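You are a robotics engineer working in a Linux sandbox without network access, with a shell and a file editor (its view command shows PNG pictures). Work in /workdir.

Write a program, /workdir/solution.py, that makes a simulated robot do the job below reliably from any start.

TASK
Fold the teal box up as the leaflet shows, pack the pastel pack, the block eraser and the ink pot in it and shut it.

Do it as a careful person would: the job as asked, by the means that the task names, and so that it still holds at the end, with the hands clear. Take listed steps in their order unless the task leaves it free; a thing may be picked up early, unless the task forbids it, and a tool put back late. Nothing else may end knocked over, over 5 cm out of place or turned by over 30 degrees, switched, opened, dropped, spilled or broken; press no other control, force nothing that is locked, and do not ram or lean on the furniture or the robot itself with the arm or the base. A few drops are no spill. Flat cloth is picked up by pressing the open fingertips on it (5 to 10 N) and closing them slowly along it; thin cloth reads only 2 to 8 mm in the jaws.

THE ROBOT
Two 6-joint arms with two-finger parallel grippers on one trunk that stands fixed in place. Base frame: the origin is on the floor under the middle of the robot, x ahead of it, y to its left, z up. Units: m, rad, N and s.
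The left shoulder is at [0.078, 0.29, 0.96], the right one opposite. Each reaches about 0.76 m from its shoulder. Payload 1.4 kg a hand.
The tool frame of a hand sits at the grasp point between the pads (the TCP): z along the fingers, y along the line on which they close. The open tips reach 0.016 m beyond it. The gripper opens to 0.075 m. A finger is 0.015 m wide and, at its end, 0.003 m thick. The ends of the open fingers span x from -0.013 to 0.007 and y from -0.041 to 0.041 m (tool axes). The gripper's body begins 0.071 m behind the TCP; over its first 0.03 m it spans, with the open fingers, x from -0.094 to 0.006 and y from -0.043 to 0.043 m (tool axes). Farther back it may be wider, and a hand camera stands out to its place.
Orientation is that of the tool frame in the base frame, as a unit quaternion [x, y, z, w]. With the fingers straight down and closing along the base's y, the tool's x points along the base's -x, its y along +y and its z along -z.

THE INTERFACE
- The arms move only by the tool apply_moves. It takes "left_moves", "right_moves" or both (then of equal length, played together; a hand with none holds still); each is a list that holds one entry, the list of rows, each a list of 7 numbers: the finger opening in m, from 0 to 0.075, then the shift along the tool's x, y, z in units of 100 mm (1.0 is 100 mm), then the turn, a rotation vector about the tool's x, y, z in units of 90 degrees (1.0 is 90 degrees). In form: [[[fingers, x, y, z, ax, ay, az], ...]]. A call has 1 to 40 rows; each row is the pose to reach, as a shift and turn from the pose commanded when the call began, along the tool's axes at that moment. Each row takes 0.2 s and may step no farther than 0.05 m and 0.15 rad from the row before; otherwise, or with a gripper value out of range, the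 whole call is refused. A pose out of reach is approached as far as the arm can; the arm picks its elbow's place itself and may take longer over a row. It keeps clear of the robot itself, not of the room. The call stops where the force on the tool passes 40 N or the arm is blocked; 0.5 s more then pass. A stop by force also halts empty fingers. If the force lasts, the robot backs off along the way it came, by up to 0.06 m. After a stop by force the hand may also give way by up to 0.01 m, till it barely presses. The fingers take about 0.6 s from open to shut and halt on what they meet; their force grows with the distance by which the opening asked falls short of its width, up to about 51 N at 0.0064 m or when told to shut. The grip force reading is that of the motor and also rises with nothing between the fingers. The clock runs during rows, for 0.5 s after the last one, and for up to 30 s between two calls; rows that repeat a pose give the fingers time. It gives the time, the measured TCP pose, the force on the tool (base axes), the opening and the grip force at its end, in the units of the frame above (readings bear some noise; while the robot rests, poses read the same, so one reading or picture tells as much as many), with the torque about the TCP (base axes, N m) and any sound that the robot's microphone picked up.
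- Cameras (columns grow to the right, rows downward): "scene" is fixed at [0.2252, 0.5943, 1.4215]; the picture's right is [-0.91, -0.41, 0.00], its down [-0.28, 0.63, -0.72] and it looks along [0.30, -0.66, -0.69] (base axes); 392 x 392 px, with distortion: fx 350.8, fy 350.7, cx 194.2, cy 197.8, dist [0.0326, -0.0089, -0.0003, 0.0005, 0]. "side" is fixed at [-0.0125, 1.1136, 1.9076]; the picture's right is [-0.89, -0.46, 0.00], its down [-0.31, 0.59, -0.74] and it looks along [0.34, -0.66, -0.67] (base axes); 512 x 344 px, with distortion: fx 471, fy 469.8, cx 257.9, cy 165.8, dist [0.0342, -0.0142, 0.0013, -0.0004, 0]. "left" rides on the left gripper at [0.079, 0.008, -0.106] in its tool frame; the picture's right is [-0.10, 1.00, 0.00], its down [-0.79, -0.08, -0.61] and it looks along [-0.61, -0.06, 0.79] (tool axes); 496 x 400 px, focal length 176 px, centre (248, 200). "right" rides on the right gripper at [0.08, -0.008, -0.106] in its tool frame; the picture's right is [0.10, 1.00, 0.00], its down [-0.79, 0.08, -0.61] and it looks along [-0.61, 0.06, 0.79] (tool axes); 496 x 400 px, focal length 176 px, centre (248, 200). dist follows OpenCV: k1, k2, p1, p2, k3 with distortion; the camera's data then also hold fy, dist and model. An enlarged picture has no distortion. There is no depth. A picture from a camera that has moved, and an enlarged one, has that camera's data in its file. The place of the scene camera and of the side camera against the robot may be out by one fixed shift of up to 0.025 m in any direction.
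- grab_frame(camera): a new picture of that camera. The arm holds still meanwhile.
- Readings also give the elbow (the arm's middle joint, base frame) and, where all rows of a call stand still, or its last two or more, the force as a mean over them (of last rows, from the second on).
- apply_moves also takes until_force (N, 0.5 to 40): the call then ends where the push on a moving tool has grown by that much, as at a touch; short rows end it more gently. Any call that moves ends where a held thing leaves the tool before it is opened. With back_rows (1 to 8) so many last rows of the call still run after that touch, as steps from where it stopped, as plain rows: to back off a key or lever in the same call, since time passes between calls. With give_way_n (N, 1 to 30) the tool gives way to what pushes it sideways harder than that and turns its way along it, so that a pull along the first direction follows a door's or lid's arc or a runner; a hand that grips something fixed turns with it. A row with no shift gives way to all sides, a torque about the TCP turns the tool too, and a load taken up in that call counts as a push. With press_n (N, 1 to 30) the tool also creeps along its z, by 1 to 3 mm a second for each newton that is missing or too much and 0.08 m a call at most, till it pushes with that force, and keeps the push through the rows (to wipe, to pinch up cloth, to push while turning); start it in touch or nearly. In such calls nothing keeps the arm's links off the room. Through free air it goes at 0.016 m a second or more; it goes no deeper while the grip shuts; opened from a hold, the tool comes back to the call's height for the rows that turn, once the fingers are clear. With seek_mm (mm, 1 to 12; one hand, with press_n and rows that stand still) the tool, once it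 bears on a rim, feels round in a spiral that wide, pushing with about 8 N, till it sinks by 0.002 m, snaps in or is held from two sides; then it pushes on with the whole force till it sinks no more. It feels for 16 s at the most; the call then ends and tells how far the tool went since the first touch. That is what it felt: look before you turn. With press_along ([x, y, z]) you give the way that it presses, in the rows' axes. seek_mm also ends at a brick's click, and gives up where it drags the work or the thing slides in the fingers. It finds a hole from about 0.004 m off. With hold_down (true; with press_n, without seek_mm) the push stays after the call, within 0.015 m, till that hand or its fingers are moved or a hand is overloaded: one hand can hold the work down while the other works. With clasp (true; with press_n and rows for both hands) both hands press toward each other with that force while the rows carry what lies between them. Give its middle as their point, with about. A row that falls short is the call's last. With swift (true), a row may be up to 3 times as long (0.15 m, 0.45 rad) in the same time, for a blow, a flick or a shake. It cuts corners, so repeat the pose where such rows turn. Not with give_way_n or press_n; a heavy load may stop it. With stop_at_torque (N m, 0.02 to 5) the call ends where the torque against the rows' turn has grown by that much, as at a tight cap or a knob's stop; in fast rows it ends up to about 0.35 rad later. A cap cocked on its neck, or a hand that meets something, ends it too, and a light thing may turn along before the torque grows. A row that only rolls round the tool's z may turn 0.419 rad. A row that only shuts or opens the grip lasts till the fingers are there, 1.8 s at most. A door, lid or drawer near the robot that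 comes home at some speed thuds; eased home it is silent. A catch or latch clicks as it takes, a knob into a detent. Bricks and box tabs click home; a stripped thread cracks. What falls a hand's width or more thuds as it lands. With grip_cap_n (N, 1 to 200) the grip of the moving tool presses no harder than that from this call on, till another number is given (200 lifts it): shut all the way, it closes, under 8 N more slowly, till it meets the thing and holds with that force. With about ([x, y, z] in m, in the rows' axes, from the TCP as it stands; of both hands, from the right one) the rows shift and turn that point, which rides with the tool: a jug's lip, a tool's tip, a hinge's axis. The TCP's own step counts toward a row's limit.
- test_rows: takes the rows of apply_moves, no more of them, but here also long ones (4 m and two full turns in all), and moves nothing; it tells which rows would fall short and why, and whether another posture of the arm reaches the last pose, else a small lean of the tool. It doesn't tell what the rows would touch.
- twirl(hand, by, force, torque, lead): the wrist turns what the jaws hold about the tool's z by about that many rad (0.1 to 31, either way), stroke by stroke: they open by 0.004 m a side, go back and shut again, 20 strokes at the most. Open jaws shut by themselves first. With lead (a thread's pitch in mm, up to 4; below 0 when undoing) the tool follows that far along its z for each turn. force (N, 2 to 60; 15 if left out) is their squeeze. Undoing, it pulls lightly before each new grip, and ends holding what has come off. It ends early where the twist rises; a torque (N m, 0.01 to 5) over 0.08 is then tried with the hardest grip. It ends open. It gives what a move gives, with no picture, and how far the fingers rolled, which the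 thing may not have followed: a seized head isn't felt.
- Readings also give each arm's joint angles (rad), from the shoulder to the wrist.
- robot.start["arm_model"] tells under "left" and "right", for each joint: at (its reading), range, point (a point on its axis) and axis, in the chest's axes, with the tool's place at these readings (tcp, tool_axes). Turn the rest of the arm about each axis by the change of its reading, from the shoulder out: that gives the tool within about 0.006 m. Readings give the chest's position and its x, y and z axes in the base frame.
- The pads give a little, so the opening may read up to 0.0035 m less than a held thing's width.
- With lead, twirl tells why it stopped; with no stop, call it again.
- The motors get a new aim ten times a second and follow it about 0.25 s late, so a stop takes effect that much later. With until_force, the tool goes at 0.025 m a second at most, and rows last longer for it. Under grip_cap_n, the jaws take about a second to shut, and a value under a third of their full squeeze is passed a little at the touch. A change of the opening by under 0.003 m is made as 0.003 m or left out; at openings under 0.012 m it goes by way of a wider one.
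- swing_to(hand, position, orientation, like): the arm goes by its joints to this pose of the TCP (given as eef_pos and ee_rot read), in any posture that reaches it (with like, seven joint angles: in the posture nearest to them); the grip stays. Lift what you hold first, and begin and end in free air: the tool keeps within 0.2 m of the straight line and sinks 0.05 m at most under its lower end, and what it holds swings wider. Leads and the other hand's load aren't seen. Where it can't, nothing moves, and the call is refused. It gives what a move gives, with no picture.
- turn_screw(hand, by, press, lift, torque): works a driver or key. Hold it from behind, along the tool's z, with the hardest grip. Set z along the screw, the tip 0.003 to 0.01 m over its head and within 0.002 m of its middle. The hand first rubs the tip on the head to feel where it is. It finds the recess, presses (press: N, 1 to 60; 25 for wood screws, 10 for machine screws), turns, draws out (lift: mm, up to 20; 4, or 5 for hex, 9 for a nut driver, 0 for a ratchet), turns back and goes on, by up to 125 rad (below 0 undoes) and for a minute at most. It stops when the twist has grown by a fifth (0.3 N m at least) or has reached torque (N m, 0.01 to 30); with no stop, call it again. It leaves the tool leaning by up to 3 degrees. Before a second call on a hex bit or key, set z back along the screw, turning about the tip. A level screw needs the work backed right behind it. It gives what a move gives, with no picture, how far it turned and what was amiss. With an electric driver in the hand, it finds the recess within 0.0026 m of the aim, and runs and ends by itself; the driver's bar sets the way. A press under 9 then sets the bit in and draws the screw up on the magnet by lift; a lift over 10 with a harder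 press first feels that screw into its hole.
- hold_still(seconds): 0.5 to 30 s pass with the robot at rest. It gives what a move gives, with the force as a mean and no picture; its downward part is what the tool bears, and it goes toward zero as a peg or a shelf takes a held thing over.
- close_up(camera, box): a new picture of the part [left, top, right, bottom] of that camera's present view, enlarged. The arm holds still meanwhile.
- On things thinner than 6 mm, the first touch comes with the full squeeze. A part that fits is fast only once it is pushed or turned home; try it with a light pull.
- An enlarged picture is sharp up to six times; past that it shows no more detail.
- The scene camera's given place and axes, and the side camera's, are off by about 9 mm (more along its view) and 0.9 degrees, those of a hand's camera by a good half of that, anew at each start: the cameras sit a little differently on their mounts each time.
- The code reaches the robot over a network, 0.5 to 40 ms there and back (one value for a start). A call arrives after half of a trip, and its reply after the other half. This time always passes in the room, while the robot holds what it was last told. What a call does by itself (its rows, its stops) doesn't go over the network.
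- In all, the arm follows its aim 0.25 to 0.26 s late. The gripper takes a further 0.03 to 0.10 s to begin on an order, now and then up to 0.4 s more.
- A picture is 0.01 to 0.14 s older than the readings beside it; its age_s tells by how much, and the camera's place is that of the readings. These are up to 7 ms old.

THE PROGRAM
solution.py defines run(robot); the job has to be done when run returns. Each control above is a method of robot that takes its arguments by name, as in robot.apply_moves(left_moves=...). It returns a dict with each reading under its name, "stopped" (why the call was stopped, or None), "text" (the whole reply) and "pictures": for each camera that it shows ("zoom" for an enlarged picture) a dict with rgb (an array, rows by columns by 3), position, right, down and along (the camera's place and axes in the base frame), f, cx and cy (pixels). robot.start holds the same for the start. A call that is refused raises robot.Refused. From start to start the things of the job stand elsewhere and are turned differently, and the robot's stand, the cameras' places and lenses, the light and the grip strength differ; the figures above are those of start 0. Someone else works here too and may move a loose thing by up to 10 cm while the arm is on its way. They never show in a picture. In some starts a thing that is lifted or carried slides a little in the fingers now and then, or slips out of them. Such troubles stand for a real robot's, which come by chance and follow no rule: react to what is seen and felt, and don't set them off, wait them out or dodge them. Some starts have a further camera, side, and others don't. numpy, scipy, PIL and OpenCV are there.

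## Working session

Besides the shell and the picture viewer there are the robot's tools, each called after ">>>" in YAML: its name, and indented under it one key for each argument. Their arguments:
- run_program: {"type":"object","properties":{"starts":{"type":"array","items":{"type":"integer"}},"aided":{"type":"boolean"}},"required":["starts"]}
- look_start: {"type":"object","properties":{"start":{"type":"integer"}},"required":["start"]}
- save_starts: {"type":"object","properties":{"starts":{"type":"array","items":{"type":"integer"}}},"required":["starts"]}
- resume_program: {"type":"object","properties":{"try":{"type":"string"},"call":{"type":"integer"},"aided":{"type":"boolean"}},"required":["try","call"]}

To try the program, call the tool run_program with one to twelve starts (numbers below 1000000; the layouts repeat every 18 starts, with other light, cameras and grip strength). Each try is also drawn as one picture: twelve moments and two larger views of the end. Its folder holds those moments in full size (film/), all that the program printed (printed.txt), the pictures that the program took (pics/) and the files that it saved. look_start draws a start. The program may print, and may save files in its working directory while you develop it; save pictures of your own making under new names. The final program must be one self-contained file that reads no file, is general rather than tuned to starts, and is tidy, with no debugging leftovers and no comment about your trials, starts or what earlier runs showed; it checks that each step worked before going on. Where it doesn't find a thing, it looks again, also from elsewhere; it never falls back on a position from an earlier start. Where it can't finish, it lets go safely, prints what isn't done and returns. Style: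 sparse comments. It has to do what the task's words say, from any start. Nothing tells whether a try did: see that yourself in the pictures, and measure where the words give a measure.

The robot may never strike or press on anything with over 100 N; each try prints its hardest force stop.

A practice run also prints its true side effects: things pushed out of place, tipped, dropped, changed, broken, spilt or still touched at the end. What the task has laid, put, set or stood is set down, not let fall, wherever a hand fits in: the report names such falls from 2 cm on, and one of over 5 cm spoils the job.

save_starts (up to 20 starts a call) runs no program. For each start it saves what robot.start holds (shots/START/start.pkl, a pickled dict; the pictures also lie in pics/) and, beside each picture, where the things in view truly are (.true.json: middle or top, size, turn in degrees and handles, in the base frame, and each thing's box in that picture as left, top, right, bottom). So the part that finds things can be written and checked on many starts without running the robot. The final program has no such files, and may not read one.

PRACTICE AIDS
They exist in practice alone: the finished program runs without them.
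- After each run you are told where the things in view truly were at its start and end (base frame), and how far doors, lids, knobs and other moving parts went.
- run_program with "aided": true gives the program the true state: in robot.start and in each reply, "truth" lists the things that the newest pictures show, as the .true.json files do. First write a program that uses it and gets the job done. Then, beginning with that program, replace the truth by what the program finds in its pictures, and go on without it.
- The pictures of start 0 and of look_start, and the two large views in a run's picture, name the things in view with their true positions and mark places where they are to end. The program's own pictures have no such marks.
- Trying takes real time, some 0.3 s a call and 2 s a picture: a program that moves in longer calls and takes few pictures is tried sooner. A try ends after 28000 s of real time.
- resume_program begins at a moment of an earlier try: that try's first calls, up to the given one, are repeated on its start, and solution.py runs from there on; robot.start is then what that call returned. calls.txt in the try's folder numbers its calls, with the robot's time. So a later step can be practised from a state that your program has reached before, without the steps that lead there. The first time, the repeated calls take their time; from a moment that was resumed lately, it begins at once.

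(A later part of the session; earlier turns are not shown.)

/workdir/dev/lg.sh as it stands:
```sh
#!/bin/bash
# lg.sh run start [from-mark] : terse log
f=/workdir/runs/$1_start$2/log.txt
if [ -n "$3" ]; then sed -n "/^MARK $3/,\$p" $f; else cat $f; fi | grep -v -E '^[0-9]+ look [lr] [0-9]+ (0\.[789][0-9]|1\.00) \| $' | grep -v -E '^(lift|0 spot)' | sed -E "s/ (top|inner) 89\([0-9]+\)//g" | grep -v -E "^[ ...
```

>>> run_program:
  starts: [0,4,7,8,13,15]
  aided: true

```text
start 0: the program ran to its end; ended at 919 s after 436 calls; force stops 0; side effects: none; picture: runs/055_start0/film.png
truly, at the start (base frame, m): teal box middle [0.411, 0.104, 0.741], turned -85.0 degrees; pastel pack middle [0.433, -0.11, 0.748], turned -36.0 degrees; teal box inside top [0.413, 0.104, 0.743], turned -85.0 degrees; block eraser middle [0.319, -0.12, 0.748], turned 38.0 degrees; ink pot middle [0.638, -0.056, 0.755], turned 167.0 degrees; teal box wall top middle [0.301, 0.094, 0.741], turned to -0.0 degrees (shut 90.0, open 0.0); teal box front wall middle [0.326, 0.096, 0.741], turned to -0.0 degrees (shut 90.0, open 0.0); teal box inner wall middle [0.276, 0.092, 0.741], turned to 0.0 degrees (shut 90.0, open 0.0); teal box left front ear middle [0.313, 0.219, 0.741], turned to -0.0 degrees (shut 90.0, open 0.0); teal box right front ear middle [0.334, -0.026, 0.741], turned to -0.0 degrees (shut 90.0, open 0.0); teal box left side middle [0.4, 0.227, 0.741], turned to 0.0 degrees (shut 90.0, open 0.0); teal box right side middle [0.422, -0.019, 0.741], turned to 0.0 degrees (shut 90.0, open 0.0); teal box back wall middle [0.496, 0.111, 0.741], turned to -0.0 degrees (shut 90.0, open 0.0); teal box left back ear middle [0.485, 0.234, 0.741], turned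 to 0.0 degrees (shut 90.0, open 0.0); teal box right back ear middle [0.506, -0.011, 0.741], turned to 0.0 degrees (shut 90.0, open 0.0); teal box lid middle [0.577, 0.118, 0.741], turned to -0.0 degrees (shut 90.0, open 0.0)
truly, at the end (base frame, m): teal box middle [0.344, 0.1, 0.741], turned -88.0 degrees; pastel pack middle [0.346, 0.057, 0.751], turned -14.0 degrees; teal box inside top [0.345, 0.1, 0.743], turned -88.0 degrees; block eraser middle [0.365, 0.127, 0.751], turned -13.0 degrees; ink pot middle [0.324, 0.164, 0.758], turned -88.0 degrees; teal box lid flap middle [0.385, 0.101, 0.884], turned to 87.4 degrees (shut 90.0, open 0.0); teal box left lid wing middle [0.399, 0.199, 0.83], turned to 90.6 degrees (shut 90.0, open 0.0); teal box left front ear middle [0.281, 0.173, 0.763], turned to 89.5 degrees (shut 90.0, open 0.0); teal box wall top middle [0.283, 0.098, 0.785], turned to 86.4 degrees (shut 90.0, open 0.0); teal box lid middle [0.418, 0.102, 0.832], turned to 55.1 degrees (shut 90.0, open 0.0); teal box left side middle [0.341, 0.202, 0.763], turned to 89.5 degrees (shut 90.0, open 0.0); teal box inner wall middle [0.287, 0.098, 0.764], turned to 92.6 degrees (shut 90.0, open 0.0); teal box front wall middle [0.279, 0.098, 0.763], turned to 89.3 degrees (shut 90.0, open 0.0); teal box left back ear middle [0.403, 0.179, 0.763], turned to 87.3 degrees (shut 90.0, open 0.0); teal box right lid wing middle [0.405, 0.006, 0.83], turned to 95.2 degrees (shut 90.0, open 0.0); teal box back wall middle [0.421, 0.103, 0.758], turned to 51.2 degrees (shut 90.0, open 0.0)
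truly, parts that move: teal box wall top turns from 90 (shut) to 0 (open) degrees: -0 at the start, -0 to 96.7 on the way, 86.4 at the end; teal box front wall turns from 90 (shut) to 0 (open) degrees: -0 at the start, -0 to 91.5 on the way, 89.3 at the end; teal box inner wall turns from 90 (shut) to 0 (open) degrees: 0 at the start, 0 to 109.8 on the way, 92.6 at the end; teal box left front ear turns from 90 (shut) to 0 (open) degrees: -0 at the start, -0 to 145.7 on the way, 89.5 at the end; teal box right front ear turns from 90 (shut) to 0 (open) degrees: -0 at the start, -2.4 to 144.1 on the way, 89.5 at the end; teal box left side turns from 90 (shut) to 0 (open) degrees: 0 at the start, 0 to 132.4 on the way, 89.5 at the end; teal box right side turns from 90 (shut) to 0 (open) degrees: 0 at the start, 0 to 135.5 on the way, 89.5 at the end; teal box back wall turns from 90 (shut) to 0 (open) degrees: -0 at the start, -0.7 to 90.6 on the way, 51.2 at the end

start 4: the program ran to its end; ended at 76 s after 38 calls; force stops 0; side effects: none; picture: runs/055_start4/film.png
truly, at the start (base frame, m): teal box middle [0.5, 0.12, 0.741], turned -74.0 degrees; pastel pack middle [0.429, -0.11, 0.748], turned -114.0 degrees; teal box inside top [0.501, 0.12, 0.743], turned -74.0 degrees; block eraser middle [0.705, -0.044, 0.748], turned -92.0 degrees; ink pot middle [0.622, -0.057, 0.755], turned -64.0 degrees; teal box right front ear middle [0.448, -0.023, 0.741], turned to -0.0 degrees (shut 90.0, open 0.0); teal box inner wall middle [0.37, 0.083, 0.741], turned to 0.0 degrees (shut 90.0, open 0.0); teal box left front ear middle [0.382, 0.214, 0.741], turned to -0.0 degrees (shut 90.0, open 0.0); teal box wall top middle [0.393, 0.09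, 0.741], turned to -0.0 degrees (shut 90.0, open 0.0); teal box front wall middle [0.417, 0.096, 0.741], turned to -0.0 degrees (shut 90.0, open 0.0); teal box right side middle [0.533, 0.001, 0.741], turned to 0.0 degrees (shut 90.0, open 0.0); teal box left side middle [0.466, 0.238, 0.741], turned to 0.0 degrees (shut 90.0, open 0.0); teal box right back ear middle [0.615, 0.024, 0.741], turned to 0.0 degrees (shut 90.0, open 0.0); teal box left back ear middle [0.548, 0.261, 0.741], turned to 0.0 degrees (shut 90.0, open 0.0); teal box back wall middle [0.582, 0.143, 0.741], turned to -0.0 degrees (shut 90.0, open 0.0); folded red t-shirt middle [0.545, 0.42, 0.771], turned -89.0 degrees
truly, at the end (base frame, m): teal box middle [0.499, 0.119, 0.742], turned -74.0 degrees; pastel pack middle [0.429, -0.11, 0.748], turned -114.0 degrees; teal box inside top [0.501, 0.12, 0.743], turned -74.0 degrees; block eraser middle [0.705, -0.044, 0.748], turned -92.0 degrees; ink pot middle [0.622, -0.057, 0.755], turned -64.0 degrees; teal box right side middle [0.532, 0.001, 0.742], turned to 0.0 degrees (shut 90.0, open 0.0); teal box right front ear middle [0.448, -0.023, 0.742], turned to 0.0 degrees (shut 90.0, open 0.0); teal box right back ear middle [0.614, 0.024, 0.742], turned to 0.0 degrees (shut 90.0, open 0.0); teal box right lid wing middle [0.692, 0.056, 0.742], turned to 0.0 degrees (shut 90.0, open 0.0); teal box left front ear middle [0.386, 0.197, 0.763], turned to -0.5 degrees (shut 90.0, open 0.0); teal box front wall middle [0.417, 0.096, 0.742], turned to 0.0 degrees (shut 90.0, open 0.0); teal box wall top middle [0.393, 0.089, 0.742], turned to -0.0 degrees (shut 90.0, open 0.0); teal box inner wall middle [0.369, 0.083, 0.742], turned to -0.0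 degrees (shut 90.0, open 0.0); teal box back wall middle [0.582, 0.143, 0.742], turned to -0.0 degrees (shut 90.0, open 0.0); teal box left side middle [0.471, 0.221, 0.763], turned to 79.6 degrees (shut 90.0, open 0.0); folded red t-shirt middle [0.545, 0.42, 0.771], turned -89.0 degrees
truly, parts that move: teal box right front ear turns from 90 (shut) to 0 (open) degrees: -0 at the start, -0 to -0 on the way, 0 at the end; teal box inner wall turns from 90 (shut) to 0 (open) degrees: 0 at the start, 0 to 0 on the way, -0 at the end; teal box left front ear turns from 90 (shut) to 0 (open) degrees: -0 at the start, -0.5 to -0 on the way, -0.5 at the end; teal box wall top turns from 90 (shut) to 0 (open) degrees: -0 at the start, -0 to -0 on the way, -0 at the end; teal box front wall turns from 90 (shut) to 0 (open) degrees: -0 at the start, -0 to -0 on the way, 0 at the end; teal box right side turns from 90 (shut) to 0 (open) degrees: 0 at the start, 0 to 0 on the way, 0 at the end; teal box left side turns from 90 (shut) to 0 (open) degrees: 0 at the start, 0 to 134.4 on the way, 79.6 at the end; teal box right back ear turns from 90 (shut) to 0 (open) degrees: 0 at the start, 0 to 0 on the way, 0 at the end

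start 7: the program ran to its end; ended at 989 s after 484 calls; force stops 0; side effects: none; picture: runs/055_start7/film.png
truly, at the start (base frame, m): teal box middle [0.362, 0.113, 0.741], turned -115.0 degrees; pastel pack middle [0.26, -0.142, 0.748], turned 105.0 degrees; teal box inside top [0.364, 0.112, 0.743], turned -115.0 degrees; block eraser middle [0.543, -0.131, 0.748], turned 146.0 degrees; ink pot middle [0.404, -0.105, 0.755], turned 149.0 degrees; teal box front wall middle [0.284, 0.149, 0.741], turned to -0.0 degrees (shut 90.0, open 0.0); teal box wall top middle [0.262, 0.159, 0.741], turned to -0.0 degrees (shut 90.0, open 0.0); teal box inner wall middle [0.24, 0.17, 0.741], turned to 0.0 degrees (shut 90.0, open 0.0); teal box right front ear middle [0.231, 0.038, 0.741], turned to -0.0 degrees (shut 90.0, open 0.0); teal box right side middle [0.31, 0.001, 0.741], turned to 0.0 degrees (shut 90.0, open 0.0); teal box back wall middle [0.44, 0.077, 0.741], turned to -0.0 degrees (shut 90.0, open 0.0); teal box left front ear middle [0.334, 0.261, 0.741], turned to -0.0 degrees (shut 90.0, open 0.0); teal box left side middle [0.414, 0.225, 0.741], turned to 0.0 degrees (shut 90.0, open 0.0); teal box right back ear middle [0.388, -0.034, 0.741], turned to 0.0 degrees (shut 90.0, open 0.0); teal box left back ear middle [0.491, 0.189, 0.741], turned to 0.0 degrees (shut 90.0, open 0.0); teal box lid middle [0.513, 0.043, 0.741], turned to -0.0 degrees (shut 90.0, open 0.0)
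truly, at the end (base frame, m): teal box middle [0.352, 0.103, 0.741], turned -89.0 degrees; pastel pack middle [0.349, 0.057, 0.751], turned 166.0 degrees; teal box inside top [0.354, 0.103, 0.743], turned -89.0 degrees; block eraser middle [0.368, 0.127, 0.751], turned 165.0 degrees; ink pot middle [0.317, 0.142, 0.758], turned 92.0 degrees; teal box lid flap middle [0.392, 0.104, 0.885], turned to 84.4 degrees (shut 90.0, open 0.0); teal box left lid wing middle [0.408, 0.202, 0.83], turned to 88.2 degrees (shut 90.0, open 0.0); teal box lid middle [0.426, 0.105, 0.832], turned to 55.3 degrees (shut 90.0, open 0.0); teal box left front ear middle [0.29, 0.177, 0.763], turned to 89.5 degrees (shut 90.0, open 0.0); teal box wall top middle [0.291, 0.102, 0.785], turned to 82.8 degrees (shut 90.0, open 0.0); teal box left side middle [0.35, 0.205, 0.763], turned to 89.5 degrees (shut 90.0, open 0.0); teal box inner wall middle [0.295, 0.102, 0.764], turned to 96.2 degrees (shut 90.0, open 0.0); teal box front wall middle [0.288, 0.102, 0.763], turned to 89.3 degrees (shut 90.0, open 0.0); teal box left back ear middle [0.413, 0.182, 0.763], turned to 86.5 degrees (shut 90.0, open 0.0); teal box right lid wing middle [0.412, 0.008, 0.83], turned to 93.1 degrees (shut 90.0, open 0.0); teal box back wall middle [0.43, 0.105, 0.758], turned to 51.4 degrees (shut 90.0, open 0.0)
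truly, parts that move: teal box front wall turns from 90 (shut) to 0 (open) degrees: -0 at the start, -0 to 91.6 on the way, 89.3 at the end; teal box wall top turns from 90 (shut) to 0 (open) degrees: -0 at the start, -0 to 92.8 on the way, 82.8 at the end; teal box inner wall turns from 90 (shut) to 0 (open) degrees: 0 at the start, 0 to 110.1 on the way, 96.2 at the end; teal box right front ear turns from 90 (shut) to 0 (open) degrees: -0 at the start, -1.5 to 147.5 on the way, 89.5 at the end; teal box right side turns from 90 (shut) to 0 (open) degrees: 0 at the start, 0 to 135 on the way, 89.5 at the end; teal box back wall turns from 90 (shut) to 0 (open) degrees: -0 at the start, -0.7 to 90.6 on the way, 51.4 at the end; teal box left front ear turns from 90 (shut) to 0 (open) degrees: -0 at the start, -0.4 to 146.9 on the way, 89.5 at the end; teal box left side turns from 90 (shut) to 0 (open) degrees: 0 at the start, 0 to 134.3 on the way, 89.5 at the end

start 8: the program ran to its end; ended at 271 s after 116 calls; force stops 0; side effects: none; picture: runs/055_start8/film.png
truly, at the start (base frame, m): teal box middle [0.493, 0.11, 0.742], turned 109.0 degrees; pastel pack middle [0.267, -0.105, 0.748], turned -75.0 degrees; teal box inside top [0.491, 0.11, 0.743], turned 109.0 degrees; block eraser middle [0.416, -0.108, 0.748], turned -75.0 degrees; ink pot middle [0.491, -0.092, 0.755], turned -27.0 degrees; teal box right back ear middle [0.372, 0.198, 0.742], turned to 0.0 degrees (shut 90.0, open 0.0); teal box right lid wing middle [0.296, 0.161, 0.742], turned to 0.0 degrees (shut 90.0, open 0.0); teal box right side middle [0.452, 0.227, 0.742], turned to -0.0 degrees (shut 90.0, open 0.0); teal box back wall middle [0.412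, 0.082, 0.742], turned to -0.0 degrees (shut 90.0, open 0.0); teal box lid middle [0.336, 0.056, 0.742], turned to 0.1 degrees (shut 90.0, open 0.0); teal box left lid wing middle [0.37, -0.052, 0.742], turned to 0.0 degrees (shut 90.0, open 0.0); teal box lid flap middle [0.264, 0.031, 0.742], turned to -0.0 degrees (shut 90.0, open 0.0); teal box right front ear middle [0.535, 0.255, 0.742], turned to -0.0 degrees (shut 90.0, open 0.0); folded red t-shirt middle [0.395, 0.42, 0.771], turned -89.0 degrees; teal box left back ear middle [0.453, -0.034, 0.742], turned to 0.0 degrees (shut 90.0, open 0.0); teal box front wall middle [0.574, 0.139, 0.742], turned to -0.1 degrees (shut 90.0, open 0.0)
truly, at the end (base frame, m): teal box middle [0.472, -0.084, 0.772], turned 90.0 degrees; pastel pack middle [0.267, -0.105, 0.748], turned -75.0 degrees; teal box inside top [0.47, -0.083, 0.773], turned 90.0 degrees; block eraser middle [0.416, -0.108, 0.748], turned -75.0 degrees; ink pot middle [0.485, -0.094, 0.755], turned -30.0 degrees; folded red t-shirt middle [0.395, 0.42, 0.771], turned -89.0 degrees; folded red t-shirt middle [0.405, 0.424, 0.75], turned -91.0 degrees; teal box left lid wing middle [0.303, -0.197, 0.777], turned to -0.0 degrees (shut 90.0, open 0.0); teal box left back ear middle [0.385, -0.187, 0.801], turned to 0.2 degrees (shut 90.0, open 0.0); teal box left side middle [0.47, -0.186, 0.807], turned to 77.6 degrees (shut 90.0, open 0.0); teal box lid middle [0.306, -0.085, 0.761], turned to 1.0 degrees (shut 90.0, open 0.0); teal box lid flap middle [0.23, -0.086, 0.758], turned to -0.0 degrees (shut 90.0, open 0.0); teal box left front ear middle [0.558, -0.185, 0.814], turned to -0.1 degrees (shut 90.0, open 0.0); painting t-shirt middle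 [0.467, 0.674, 0.766], its own corners (two of the hem, then the upper outer ends) [[0.485, 0.666, 0.741], [0.451, 0.725, 0.741], [0.429, 0.761, 0.745], [0.533, 0.601, 0.741]], the middle of its top edge [0.467, 0.789, 0.741], 24% lying open; teal box back wall middle [0.386, -0.085, 0.765], turned to 0.6 degrees (shut 90.0, open 0.0)
truly, parts that move: teal box right back ear turns from 90 (shut) to 0 (open) degrees: 0 at the start, -98 to 146.5 on the way, -33.1 at the end; teal box right lid wing turns from 90 (shut) to 0 (open) degrees: 0 at the start, 0 to 4.2 on the way, 1.2 at the end; teal box right side turns from 90 (shut) to 0 (open) degrees: -0 at the start, -0 to 134.4 on the way, 79.3 at the end; teal box back wall turns from 90 (shut) to 0 (open) degrees: -0 at the start, -0.5 to 2.9 on the way, 0.6 at the end; teal box lid turns from 90 (shut) to 0 (open) degrees: 0.1 at the start, 0 to 3.1 on the way, 1 at the end; teal box left lid wing turns from 90 (shut) to 0 (open) degrees: 0 at the start, 0 to 0 on the way, -0 at the end; teal box lid flap turns from 90 (shut) to 0 (open) degrees: -0 at the start, -0 to -0 on the way, -0 at the end; teal box right front ear turns from 90 (shut) to 0 (open) degrees: -0 at the start, -0.6 to -0 on the way, -0.6 at the end

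start 13: the program ran to its end; ended at 316 s after 137 calls; force stops 0; side effects: kit box is still touched; picture: runs/055_start13/film.png
truly, at the start (base frame, m): teal box middle [0.392, 0.167, 0.742], turned -108.0 degrees; pastel pack middle [0.302, -0.051, 0.748], turned 155.0 degrees; teal box inside top [0.394, 0.166, 0.743], turned -108.0 degrees; block eraser middle [0.578, -0.058, 0.748], turned -28.0 degrees; ink pot middle [0.397, -0.092, 0.755], turned 95.0 degrees; teal box front wall middle [0.311, 0.193, 0.742], turned to -0.1 degrees (shut 90.0, open 0.0); teal box wall top middle [0.287, 0.201, 0.742], turned to 0.0 degrees (shut 90.0, open 0.0); teal box inner wall middle [0.264, 0.209, 0.742], turned to 0.0 degrees (shut 90.0, open 0.0); teal box left front ear middle [0.347, 0.311, 0.742], turned to -0.0 degrees (shut 90.0, open 0.0); teal box left side middle [0.431, 0.284, 0.742], turned to -0.0 degrees (shut 90.0, open 0.0); teal box right front ear middle [0.27, 0.077, 0.742], turned to -0.0 degrees (shut 90.0, open 0.0); teal box back wall middle [0.474, 0.14, 0.742], turned to -0.0 degrees (shut 90.0, open 0.0); teal box right side middle [0.354, 0.05, 0.742], turned to -0.0 degrees (shut 90.0, open 0.0); teal box left back ear middle [0.511, 0.257, 0.742], turned to 0.0 degrees (shut 90.0, open 0.0); folded red t-shirt middle [0.395, 0.42, 0.771], turned -89.0 degrees; teal box right back ear middle [0.435, 0.023, 0.742], turned to 0.0 degrees (shut 90.0, open 0.0)
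truly, at the end (base frame, m): teal box middle [0.345, 0.117, 0.741], turned -90.0 degrees; pastel pack middle [0.302, -0.051, 0.748], turned 155.0 degrees; teal box inside top [0.347, 0.117, 0.743], turned -90.0 degrees; block eraser middle [0.578, -0.058, 0.748], turned -28.0 degrees; ink pot middle [0.397, -0.092, 0.755], turned 95.0 degrees; teal box left side middle [0.346, 0.216, 0.763], turned to 95.5 degrees (shut 90.0, open 0.0); teal box right side middle [0.345, 0.012, 0.763], turned to 80.2 degrees (shut 90.0, open 0.0); teal box left back ear middle [0.425, 0.233, 0.764], turned to -43.0 degrees (shut 90.0, open 0.0); teal box right back ear middle [0.43, 0.011, 0.762], turned to -1.3 degrees (shut 90.0, open 0.0); teal box left front ear middle [0.265, 0.235, 0.765], turned to -43.0 degrees (shut 90.0, open 0.0); teal box right front ear middle [0.257, 0.012, 0.763], turned to -1.3 degrees (shut 90.0, open 0.0); teal box front wall middle [0.26, 0.117, 0.741], turned to -0.0 degrees (shut 90.0, open 0.0); teal box back wall middle [0.431, 0.117, 0.741], turned to 0.0 degrees (shut 90.0, open 0.0); teal box wall top middle [0.235, 0.118, 0.742], turned to 0.0 degrees (shut 90.0, open 0.0); teal box inner wall middle [0.21, 0.118, 0.742], turned to -0.0 degrees (shut 90.0, open 0.0); teal box lid middle [0.512, 0.116, 0.742], turned to -0.0 degrees (shut 90.0, open 0.0)
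truly, parts that move: teal box front wall turns from 90 (shut) to 0 (open) degrees: -0.1 at the start, -0.1 to 0 on the way, -0 at the end; teal box wall top turns from 90 (shut) to 0 (open) degrees: 0 at the start, 0 to 0 on the way, 0 at the end; teal box inner wall turns from 90 (shut) to 0 (open) degrees: 0 at the start, 0 to 0 on the way, -0 at the end; teal box left front ear turns from 90 (shut) to 0 (open) degrees: -0 at the start, -75.8 to -0 on the way, -43 at the end; teal box left side turns from 90 (shut) to 0 (open) degrees: -0 at the start, -0 to 159.7 on the way, 95.5 at the end; teal box right front ear turns from 90 (shut) to 0 (open) degrees: -0 at the start, -1.8 to -0 on the way, -1.3 at the end; teal box back wall turns from 90 (shut) to 0 (open) degrees: -0 at the start, -0 to 0.2 on the way, 0 at the end; teal box right side turns from 90 (shut) to 0 (open) degrees: -0 at the start, -0 to 135.2 on the way, 80.2 at the end

start 15: the program ran to its end; ended at 1113 s after 545 calls; force stops 0; side effects: none; picture: runs/055_start15/film.png
truly, at the start (base frame, m): teal box middle [0.399, 0.13, 0.741], turned -80.0 degrees; pastel pack middle [0.305, -0.082, 0.748], turned -77.0 degrees; teal box inside top [0.401, 0.13, 0.743], turned -80.0 degrees; block eraser middle [0.453, -0.114, 0.748], turned 121.0 degrees; ink pot middle [0.527, -0.081, 0.755], turned 158.0 degrees; teal box front wall middle [0.315, 0.114, 0.741], turned to -0.0 degrees (shut 90.0, open 0.0); teal box wall top middle [0.29, 0.11, 0.741], turned to -0.0 degrees (shut 90.0, open 0.0); teal box inner wall middle [0.266, 0.105, 0.741], turned to 0.0 degrees (shut 90.0, open 0.0); teal box left front ear middle [0.29, 0.235, 0.741], turned to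 -0.0 degrees (shut 90.0, open 0.0); teal box right front ear middle [0.335, -0.007, 0.741], turned to -0.0 degrees (shut 90.0, open 0.0); teal box left side middle [0.377, 0.251, 0.741], turned to 0.0 degrees (shut 90.0, open 0.0); teal box right side middle [0.421, 0.009, 0.741], turned to 0.0 degrees (shut 90.0, open 0.0); teal box back wall middle [0.483, 0.145, 0.741], turned to -0.0 degrees (shut 90.0, open 0.0); teal box left back ear middle [0.461, 0.266, 0.741], turned to 0.0 degrees (shut 90.0, open 0.0); teal box right back ear middle [0.505, 0.024, 0.741], turned to 0.0 degrees (shut 90.0, open 0.0); teal box lid middle [0.562, 0.16, 0.741], turned to -0.0 degrees (shut 90.0, open 0.0)
truly, at the end (base frame, m): teal box middle [0.326, 0.099, 0.741], turned -91.0 degrees; pastel pack middle [0.327, 0.055, 0.751], turned -16.0 degrees; teal box inside top [0.328, 0.099, 0.743], turned -91.0 degrees; block eraser middle [0.341, 0.12, 0.751], turned 163.0 degrees; ink pot middle [0.302, 0.152, 0.758], turned 89.0 degrees; teal box lid flap middle [0.388, 0.098, 0.886], turned to 86.7 degrees (shut 90.0, open 0.0); teal box left lid wing middle [0.399, 0.196, 0.83], turned to 86.7 degrees (shut 90.0, open 0.0); teal box lid middle [0.414, 0.098, 0.829], turned to 55.4 degrees (shut 90.0, open 0.0); teal box wall top middle [0.265, 0.1, 0.785], turned to 85.3 degrees (shut 90.0, open 0.0); teal box left side middle [0.327, 0.201, 0.763], turned to 89.7 degrees (shut 90.0, open 0.0); teal box left front ear middle [0.266, 0.174, 0.763], turned to 89.5 degrees (shut 90.0, open 0.0); teal box left back ear middle [0.389, 0.176, 0.763], turned to 86.6 degrees (shut 90.0, open 0.0); teal box inner wall middle [0.269, 0.1, 0.764], turned to 93.7 degrees (shut 90.0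, open 0.0); teal box front wall middle [0.262, 0.1, 0.763], turned to 89.3 degrees (shut 90.0, open 0.0); teal box right lid wing middle [0.396, 0.001, 0.83], turned to 87.6 degrees (shut 90.0, open 0.0); teal box back wall middle [0.406, 0.098, 0.756], turned to 42.8 degrees (shut 90.0, open 0.0)
truly, parts that move: teal box front wall turns from 90 (shut) to 0 (open) degrees: -0 at the start, -0 to 91.6 on the way, 89.3 at the end; teal box wall top turns from 90 (shut) to 0 (open) degrees: -0 at the start, -0 to 93.3 on the way, 85.3 at the end; teal box inner wall turns from 90 (shut) to 0 (open) degrees: 0 at the start, 0 to 109.5 on the way, 93.7 at the end; teal box left front ear turns from 90 (shut) to 0 (open) degrees: -0 at the start, -0.1 to 144.4 on the way, 89.5 at the end; teal box right front ear turns from 90 (shut) to 0 (open) degrees: -0 at the start, -1.3 to 145.2 on the way, 89.5 at the end; teal box left side turns from 90 (shut) to 0 (open) degrees: 0 at the start, 0 to 133.3 on the way, 89.7 at the end; teal box right side turns from 90 (shut) to 0 (open) degrees: 0 at the start, 0 to 134.9 on the way, 89.7 at the end; teal box back wall turns from 90 (shut) to 0 (open) degrees: -0 at the start, -0.7 to 90.6 on the way, 42.8 at the end
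```

```bash
cd /workdir && W=170 dev/lg.sh 055 0 15 | head -70; echo ======; W=170 dev/lg.sh 055 4 | tail -12
```

```text
MARK 15 378 t800 {'top': 86, 'front': 89, 'inner': 93, 'LFE': 90, 'RFE': 90, 'LS': 89, 'RS': 89, 'back': 38, 'LBE': 87, 'RBE': 85, 'LW': 91, 'RW': 95, 'flap': 82}
plan ink pot 6 32 -10/36 90/36
381 look r 6 0.50 flap 80(82) | 
381 spot r pot 0.83 281,-175,74 err -1,-6,-1
plan ink pot 6 32 -16/40 90/40
386 took r@283,-177,2 e2,-1,0 f0,0,-2 g34 | 
387 over r@-15,65,60 e2,-1,-3 f0,0,0 g34 | 
388 look r 53 0.74 lid 2(-1) flap 80(82) | 
393 put r@-18,67,7 e-1,1,2 f0,0,-2 g34 | 
397 look r 116 0.85 lid 2(-1) | box 0.348 0.104 3 t0
397 spot r pot 0.59 -19,71,5 err -1,7,5
MARK 16 397 t838 {'top': 86, 'front': 89, 'inner': 93, 'LFE': 90, 'RFE': 90, 'LS': 89, 'RS': 89, 'back': 38, 'LBE': 86, 'RBE': 85, 'LW': 91, 'RW': 95, 'flap': 82}
403 look r 116 0.82 lid 2(-1) | 
408 lid l@64,-4,151 e1,-4,7 f1,-2,-5 g0 r@-71,-25,35 e0,3,2 f0,0,0 g0 | back 90 lid 8
411 lid l@32,-8,136 e-8,-5,-2 f1,-3,-8 g0 r@-71,-25,36 e0,3,3 f0,0,0 g0 | box 0.347 0.103 2 t0 lid 26
412 lid l@11,0,111 e-8,8,-17 f1,-2,-4 g0 r@-71,-25,36 e0,3,3 f0,0,0 g0 | lid 43
413 69 l@-7,-9,83 e9,0,1 f-2,1,0 g0 r@-71,-24,36 e0,4,3 f0,0,-1 g0 | lid 65
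414 69 l@-13,-8,75 e2,1,-2 f-1,1,0 g0 r@-71,-24,36 e0,4,3 f0,0,-1 g0 | lid 72
415 69 l@-13,-9,83 e2,0,0 f-1,0,-1 g0 r@-71,-24,36 e0,4,3 f0,0,-1 g0 | lid 67
418 over r@-28,-50,97 e-1,0,0 f0,0,0 g50 | lid 71
422 caged r@-30,-51,80 e-2,-1,-4 f-1,-1,2 g50 l@71,-40,28 e0,0,0 f0,0,1 g0 | LBE 90 RBE 90
424 tucked r@-30,-52,81 e-2,-2,-2 f3,0,0 g27 l@68,-40,26 e-4,0,-2 f-3,1,1 g0 | lid 73 flap 110
425 in r@-31,-53,72 e1,-3,-2 f1,-1,0 g24 l@67,-40,27 e-4,0,-1 f-3,1,1 g0 | box 0.346 0.102 3 t0 lid 75 flap 120
426 upright r@-31,-52,68 e1,-2,-2 f-1,-1,-1 g24 l@69,-40,27 e-2,0,-1 f0,0,0 g0 | lid 78 flap 109
427 open r@-29,-54,69 e3,-4,-1 f-1,0,-1 g52 l@69,-40,27 e-2,0,-1 f0,0,0 g0 | box 0.344 0.100 2 t0 flap 97
428 press r@-35,-56,44 e0,-6,-5 f-2,-1,-1 g52 l@70,-40,27 e-2,0,-1 f0,0,0 g0 | lid 92 flap 88
432 held r@-37,-58,41 e-2,-8,-8 f-2,-2,-7 g52 | 
436 look l 112 0.46 back 38(51) lid 68(55) flap 80(87) | LS 90 back 51 LBE 87 RBE 86 lid 55
436 !! shut the lid: the box is not seen where it should be  | 
TROUBLE the left hand does not reach 436 
======
begun 490,128,740 edge 0.320
8 hold r@-8,-43,0 e-7,2,-3 f0,5,-23 g0 | 
12 edge l@1,139,0 e1,-2,0 f0,-11,0 g41 | 
pry 8/-0/7 13/-1/11 14/-0/12 16/-1/14 25/-1/22 29/-0/25 49/1/45
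21 look r 181 0.90 LS 53(46) | LS 46
30 over l@-1,79,25 e-1,-1,-1 f2,-3,-2 g40 | LS 132
33 look r 187 0.90 LS 82(80) | LS 80
MARK 00 33 t63 {'LS': 80}
berth 360,120 0.0 gain 0.181
   >> 34 stopped in row 24 (right hand): the arm was blocked; the commanded pose is now the measured one
34 !! fold up the right side: a move was cut short  | 
TROUBLE the right hand does not reach 38 
```

```bash
cd /workdir && for s in 7 15; do W=170 dev/lg.sh 055 $s 16 | tail -22; echo =====; done; grep -h "truly, parts" -r runs/055_start0/*.txt | head -3; ls runs/055_start0 | grep -v -E 'look_|fit_|spot_|state_'
```

```text
MARK 16 449 t910 {'front': 89, 'top': 83, 'inner': 96, 'RFE': 90, 'RS': 89, 'back': 38, 'LFE': 90, 'LS': 89, 'RBE': 87, 'LBE': 86, 'RW': 93, 'LW': 88, 'flap': 79}
454 look r 151 0.79 back 35(38) lid 3(-0) | 
459 lid l@61,1,141 e-2,1,-3 f-1,0,0 g0 r@-69,-26,35 e2,2,2 f0,0,0 g0 | box 0.359 0.103 2 t0 back 91 lid 14
460 lid l@40,-2,137 e-1,1,-1 f-1,-1,-1 g0 r@-69,-26,35 e2,2,2 f0,0,0 g0 | lid 25
461 lid l@15,-6,125 e-5,1,-3 f1,-2,-2 g0 r@-69,-26,35 e2,2,2 f0,0,0 g0 | lid 39
462 69 l@-10,-9,81 e6,0,-1 f-2,1,1 g0 r@-69,-26,35 e2,2,2 f0,0,0 g0 | lid 68
464 over r@-28,-51,95 e0,-1,-1 f0,0,1 g50 | lid 70
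470 caged r@-29,-51,82 e-1,-1,-2 f0,0,0 g50 l@68,-39,28 e-3,1,0 f0,0,1 g0 | box 0.353 0.103 2 t0 RBE 90 LBE 90 lid 68
472 tucked r@-31,-53,80 e-3,-3,-4 f4,1,-1 g26 l@66,-38,28 e-6,2,0 f-3,0,1 g0 | back 89 lid 71 flap 120
473 in r@-31,-53,74 e1,-3,-1 f3,0,-2 g24 l@66,-38,28 e-6,2,0 f-3,0,1 g0 | lid 74 flap 131
474 upright r@-26,-50,74 e6,0,5 f0,1,-4 g26 l@73,-37,28 e1,3,0 f0,-1,-1 g0 | box 0.353 0.104 1 t0 back 85 lid 77 flap 122
475 open r@-24,-51,70 e8,-1,0 f-2,-1,0 g52 l@72,-37,28 e1,3,0 f0,-1,-1 g0 | back 87 flap 93
476 press r@-31,-52,46 e3,-2,-3 f-2,-1,-2 g52 l@72,-37,28 e1,3,0 f0,-1,-1 g0 | back 91 lid 91 flap 90
480 held r@-35,-55,41 e0,-5,-9 f-2,-3,-7 g53 | lid 93 flap 88
484 look l 139 0.51 back 45(51) lid 64(55) flap 79(84) | back 51 RBE 87 LBE 86 lid 55 flap 84
484 !! shut the lid: the box is not seen where it should be  | 
TROUBLE the left hand does not reach 484 
=====
497 upright r@-32,-52,66 e0,-2,-3 f-1,-1,-1 g25 l@70,-38,30 e-1,2,2 f0,-1,-1 g0 | lid 79 flap 108
498 open r@-30,-54,67 e2,-4,-3 f-1,0,0 g52 l@71,-38,30 e-1,2,2 f0,-1,-1 g0 | box 0.362 0.094 -1 t0 back 89 flap 96
499 press r@-34,-55,43 e1,-5,-6 f-2,-1,-1 g52 l@71,-38,30 e0,2,2 f0,-1,-1 g0 | back 91 lid 92 flap 88
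503 held r@-35,-58,41 e-1,-8,-9 f-2,-2,-7 g52 | 
507 look l 124 0.55 back 41(90) lid 67(55) flap 83(86) | LBE 87 RBE 86 lid 55 flap 86
512 look r 130 0.62 back 41(51) lid 62(55) flap 80(86) | back 51
516 lid l@59,-10,120 e-11,-2,-6 f1,-1,0 g0 r@-71,-26,34 e0,2,1 f1,0,-1 g0 | back 58 lid 61
517 lid l@36,-9,116 e-6,0,-5 f1,-2,-1 g0 r@-71,-26,34 e0,2,1 f1,1,-1 g0 | back 65 lid 65
518 69 l@25,-13,105 e40,-4,23 f-5,1,-2 g0 r@-72,-25,35 e-1,3,2 f1,0,-1 g0 | box 0.358 0.095 1 t0 back 69 RW 89
519 69 l@37,-22,85 e53,-13,40 f-5,1,-6 g0 r@-73,-25,35 e-2,3,2 f1,0,-1 g0 | box 0.358 0.093 0 t0 back 70 RBE 97 LW 87
520 69 l@46,-24,74 e61,-15,51 f-3,-2,-10 g0 r@-73,-25,35 e-2,3,2 f1,0,0 g0 | LBE 100 RBE 99 RW 88
525 over r@-34,-47,93 e-6,3,-4 f3,-3,2 g50 | RS 90 back 75 LBE 104 RBE 103 lid 63 flap 105
531 caged r@-23,-61,79 e5,-11,-5 f-2,0,2 g50 l@72,-41,30 e1,-1,2 f0,0,-2 g0 | box 0.331 0.098 1 t0 back 41 LBE 87 RBE 86 lid 76 flap 99
533 tucked r@-15,-55,92 e13,-5,8 f0,0,0 g24 l@63,-39,29 e-8,1,1 f-2,-1,-2 g0 | box 0.326 0.101 -2 t0 back 43 lid 73 flap 98
534 in r@-21,-60,75 e10,-10,1 f0,0,0 g24 l@63,-39,29 e-8,1,1 f-2,-1,-2 g0 | 
535 upright r@-31,-56,64 e1,-6,-6 f-1,-1,1 g24 l@64,-39,29 e-7,1,1 f1,-1,-1 g0 | 
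536 open r@-34,-60,62 e-2,-10,-8 f-1,0,1 g52 l@67,-39,30 e-5,1,2 f1,-1,-1 g0 | box 0.327 0.100 0 t0
537 press r@-35,-60,42 e0,-10,-7 f-1,0,-1 g52 l@67,-39,30 e-5,1,2 f1,-1,-1 g0 | 
541 held r@-35,-63,37 e0,-13,-12 f-2,-1,-5 g52 | box 0.326 0.099 -1 t0 lid 55 flap 87
545 look l 113 0.68 back 96(43) lid 83(55) flap 80(87) | 
MARK 17 545 t1113 {'front': 89, 'top': 85, 'inner': 94, 'LFE': 90, 'RFE': 90, 'LS': 90, 'RS': 90, 'back': 43, 'LBE': 87, 'RBE': 86, 'lid': 55, 'LW': 87, 'RW': 88, 'flap':
TROUBLE the left hand does not reach 545 
=====
calls.txt
film
film.png
log.txt
pics
printed.txt
solution.py
```

```bash
cd /workdir && W=170 dev/lg.sh 053 0 | tail -16; tail -8 runs/055_start0/calls.txt | cut -c1-200
```

```text
328 caged r@-28,-50,82 e0,0,-2 f-1,-1,1 g50 l@72,-39,27 e0,1,-1 f0,0,1 g0 | lid 69
330 tucked r@-33,-51,79 e-4,-1,-5 f3,-1,0 g24 l@70,-40,27 e-1,0,-1 f-3,1,1 g0 | box 0.346 0.122 8 t0 back 88 lid 76 flap 107
331 tucked r@-31,-52,80 e-2,-2,-3 f4,-1,0 g24 l@70,-40,27 e-2,0,-1 f-4,0,1 g0 | flap 112
332 in r@-31,-52,73 e0,-2,-1 f4,0,-2 g24 l@69,-40,27 e-2,0,-1 f-4,0,1 g0 | lid 78 flap 114
333 upright r@-35,-53,66 e-3,-3,-4 f0,-1,-2 g24 l@72,-41,27 e0,-1,-1 f0,0,0 g0 | box 0.345 0.120 8 t0 lid 81 flap 95
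334 open r@-32,-55,66 e0,-5,-4 f-1,0,-1 g52 l@72,-41,27 e0,-1,-1 f-1,0,0 g0 | box 0.341 0.117 7 t0 flap 93
336 press 4 r@-37,-55,44 e-2,-5,-6 f-1,-1,-2 g52 l@72,-41,27 e0,-1,-1 f-1,1,0 g0 | back 91 lid 93 flap 88
337 press 8 r@-38,-56,42 e-3,-6,-7 f-1,-1,-5 g52 l@72,-41,27 e0,-1,-1 f0,0,0 g0 | 
338 press 14 r@-39,-58,40 e-5,-8,-9 f-1,-1,-11 g52 l@72,-41,27 e0,-1,-1 f0,1,0 g0 | 
341 held r@-39,-58,40 e-5,-8,-9 f-1,-1,-11 g52 | 
343 off r@-33,-52,56 e2,-2,1 f0,0,-1 g52 | box 0.342 0.119 7 t0 back 87 lid 90 flap 89
344 off r@-33,-51,61 e2,-1,0 f0,0,0 g52 | 
345 off r@-32,-51,66 e2,-1,-1 f-1,0,1 g52 | 
346 off r@-33,-51,73 e2,-1,0 f0,0,0 g52 | 
347 off r@-32,-50,155 e2,0,1 f0,0,0 g52 | 
MARK shut 350 t717 {'top': 80, 'front': 89, 'inner': 99, 'LFE': 90, 'RFE': 90, 'LS': 90, 'RS': 90, 'back': 87, 'LBE': 89, 'RBE': 89, 'lid': 90, 'LW': 91, 'RW': 103, 'flap
429 889.8 s apply_moves
430 891.1 s apply_moves
431 894.3 s apply_moves
432 909.8 s hold_still
433 914.0 s apply_moves
434 917.4 s apply_moves
435 919.1 s apply_moves
436 919.1 s grab_frame
```

```bash
cd /workdir && W=170 dev/lg.sh 055 13 | tail -48; echo ======; W=170 dev/lg.sh 055 8 01 | tail -32
```

```text
0 look l 349 0.95 | box 0.392 0.167 -18 t0
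begun 399,175,742 edge 0.200
6 hold l@-1,49,6 e-1,4,3 f0,-6,-24 g0 | 
10 edge r@-5,-139,3 e-5,2,3 f1,12,-2 g41 | 
pry 5/-1/2 9/-1/5 12/-1/7 20/-1/14 20/-1/14 27/-0/20 30/-0/22 38/1/29 51/2/42
21 look l 213 0.87 | RS 22
29 over r@-1,-78,29 e-1,2,2 f0,3,-3 g40 | RS 134
32 look l 202 0.88 | RFE -1 RS 80 RBE -1
MARK 00 32 t64 {'RFE': -1, 'RS': 80, 'RBE': -1}
berth 360,120 0.0 gain 0.190
39 carried r@10,-166,25 e0,0,-2 f0,0,2 g2 | box 0.348 0.112 -2 t0 RS 82
41 look r 197 0.92 RS 85(80) | RS 80
43 look r 181 0.85 RS 86(80) | 
44 hold r@0,-50,0 e0,-5,-3 f0,5,-22 g0 | 
47 look l 178 0.89 RS 86(80) | box 0.347 0.112 -1 t0
48 edge l@2,145,5 e2,4,5 f0,-12,-4 g41 | 
pry 13/2/7 17/1/11 20/2/13 22/2/15 28/2/22 33/3/27 39/3/33 47/4/42
58 look r 145 0.91 RS 85(80) | LS 17
68 over l@2,82,26 e2,2,0 f-1,-7,-6 g40 | LFE -12 LS 140 LBE -12
71 look r 94 0.79 RS 86(80) LS 69(84) | LFE -0 LS 84 LBE -0
82 over l@2,79,18 e2,5,-2 f0,-8,-11 g40 | LFE -70 LS 158 LBE -70
85 look r 115 0.73 RS 86(80) LS 38(96) | LFE -43 LS 96 LBE -43
92 over l@3,82,24 e3,2,-2 f-1,-2,-1 g40 | LS 148
95 look r 116 0.74 RS 87(80) LS 39(96) | box 0.346 0.114 -1 t0 LS 96
102 over l@2,82,25 e2,2,-2 f-1,-2,-2 g40 | LS 147
105 look r 115 0.74 RS 87(80) LS 38(96) | LS 96
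112 over l@3,82,25 e3,2,-2 f-1,-2,-1 g40 | LS 148
115 look r 113 0.73 RS 88(80) LS 38(96) | LS 96
122 over l@2,82,26 e2,2,-1 f0,-3,-1 g40 | box 0.346 0.116 -1 t0 LS 148
125 look r 114 0.74 RS 89(80) LS 38(96) | box 0.346 0.116 0 t0 LS 96
134 over l@2,82,26 e2,2,-1 f-1,-3,-1 g40 | LS 148
137 look r 110 0.74 RS 90(80) LS 37(96) | LS 96
TROUBLE could not fold up the left side 137 
======
MARK 01 70 t139 {'RS': 80, 'LS': 78}
75 look r 179 0.87 RS 85(80) | 
76 hold r@-8,50,-5 e2,5,-8 f0,0,-19 g0 | 
plan right back ear 0,100 (80, -1, 0)
81 rolled l@53,-67,30 e-1,3,0 f0,-1,0 g5 | RBE 96 RS 79
85 look l 201 0.92 LS 82(78) RBE 53(51) | RBE 51 RS 77
plan right back ear 73,150 (80, 1, 0)
88 look l 287 0.91 LS 83(78) RBE 53(51) | 
90 rolled l@36,-91,24 e1,0,-1 f0,0,0 g5 | RBE 146
94 look l 304 0.89 LS 82(78) RBE 90(87) | RBE 87 RS 76
98 look l 168 0.90 LS 82(78) RBE 90(87) | 
103 carried l@37,76,32 e1,-2,1 f-1,0,-1 g2 | box 0.462 -0.077 -172 t15 RBE -97 RW 4 RS 120 back 3 lid 3
105 look l 22 0.15 RS 61(79) LS 82(78) RBE 96(-34) | box 0.472 -0.084 -180 t8 RBE -34 RW 1 RS 79 back 1 lid 1
105 !! turn the lid away: the box is not seen where it should be  | 
109 look l 42 0.17 RS 56(79) LS 84(78) RBE 58(-33) | box 0.472 -0.084 -180 t9
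112 look r 137 0.46 RS 68(79) LS 57(78) RBE 92(-33) | 
115 look l 97 0.29 RS 55(79) LS 86(78) RBE 100(-33) | 
TROUBLE the box was not found 116 
```

View /workdir/runs/055_start8/film.png

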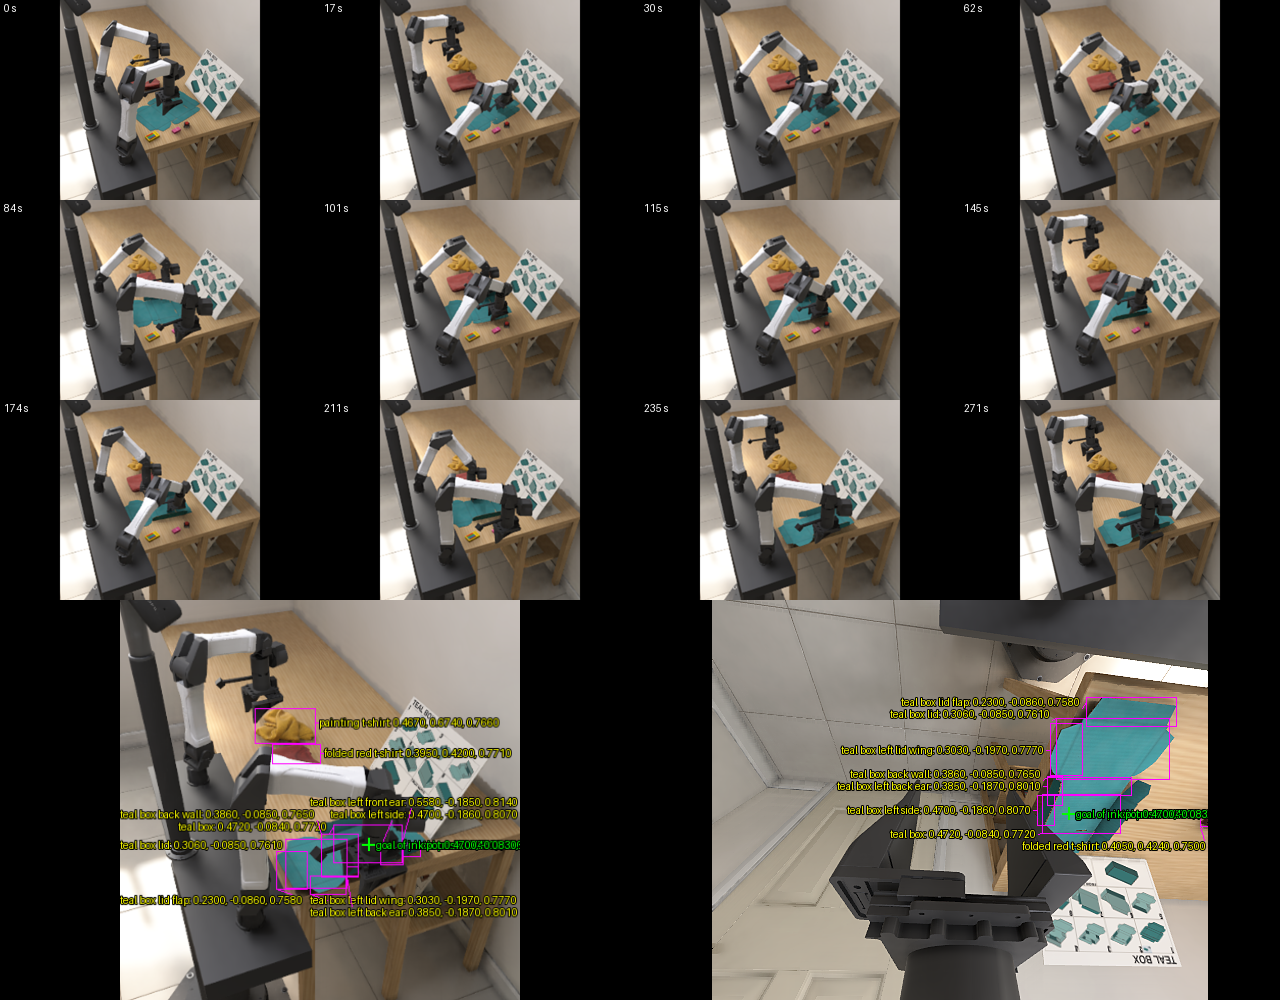

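```bash
cd /workdir/runs && ls 055_start8/film; sed -n 95,106p 055_start8/calls.txt; python3 -c "
import cv2, numpy as np
a = cv2.imread('055_start13/fit_071.jpg'); b = cv2.imread('055_start13/fit_041.jpg')
cv2.imwrite('/workdir/tmp/v.png', cv2.resize(np.hstack([a, b]), None, fx=0.7, fy=0.7, interpolation=cv2.INTER_AREA))"
```

```text
00_0s.png
01_17s.png
02_30s.png
03_62s.png
04_84s.png
05_101s.png
06_115s.png
07_145s.png
08_174s.png
09_211s.png
10_235s.png
11_271s.png
95 200.2 s apply_moves
96 206.5 s apply_moves
97 207.2 s apply_moves
98 207.3 s grab_frame
99 208.9 s apply_moves
100 209.6 s apply_moves
101 211.2 s apply_moves
102 219.8 s apply_moves
103 221.4 s apply_moves
104 223.1 s apply_moves
105 223.2 s grab_frame
106 231.7 s apply_moves
```

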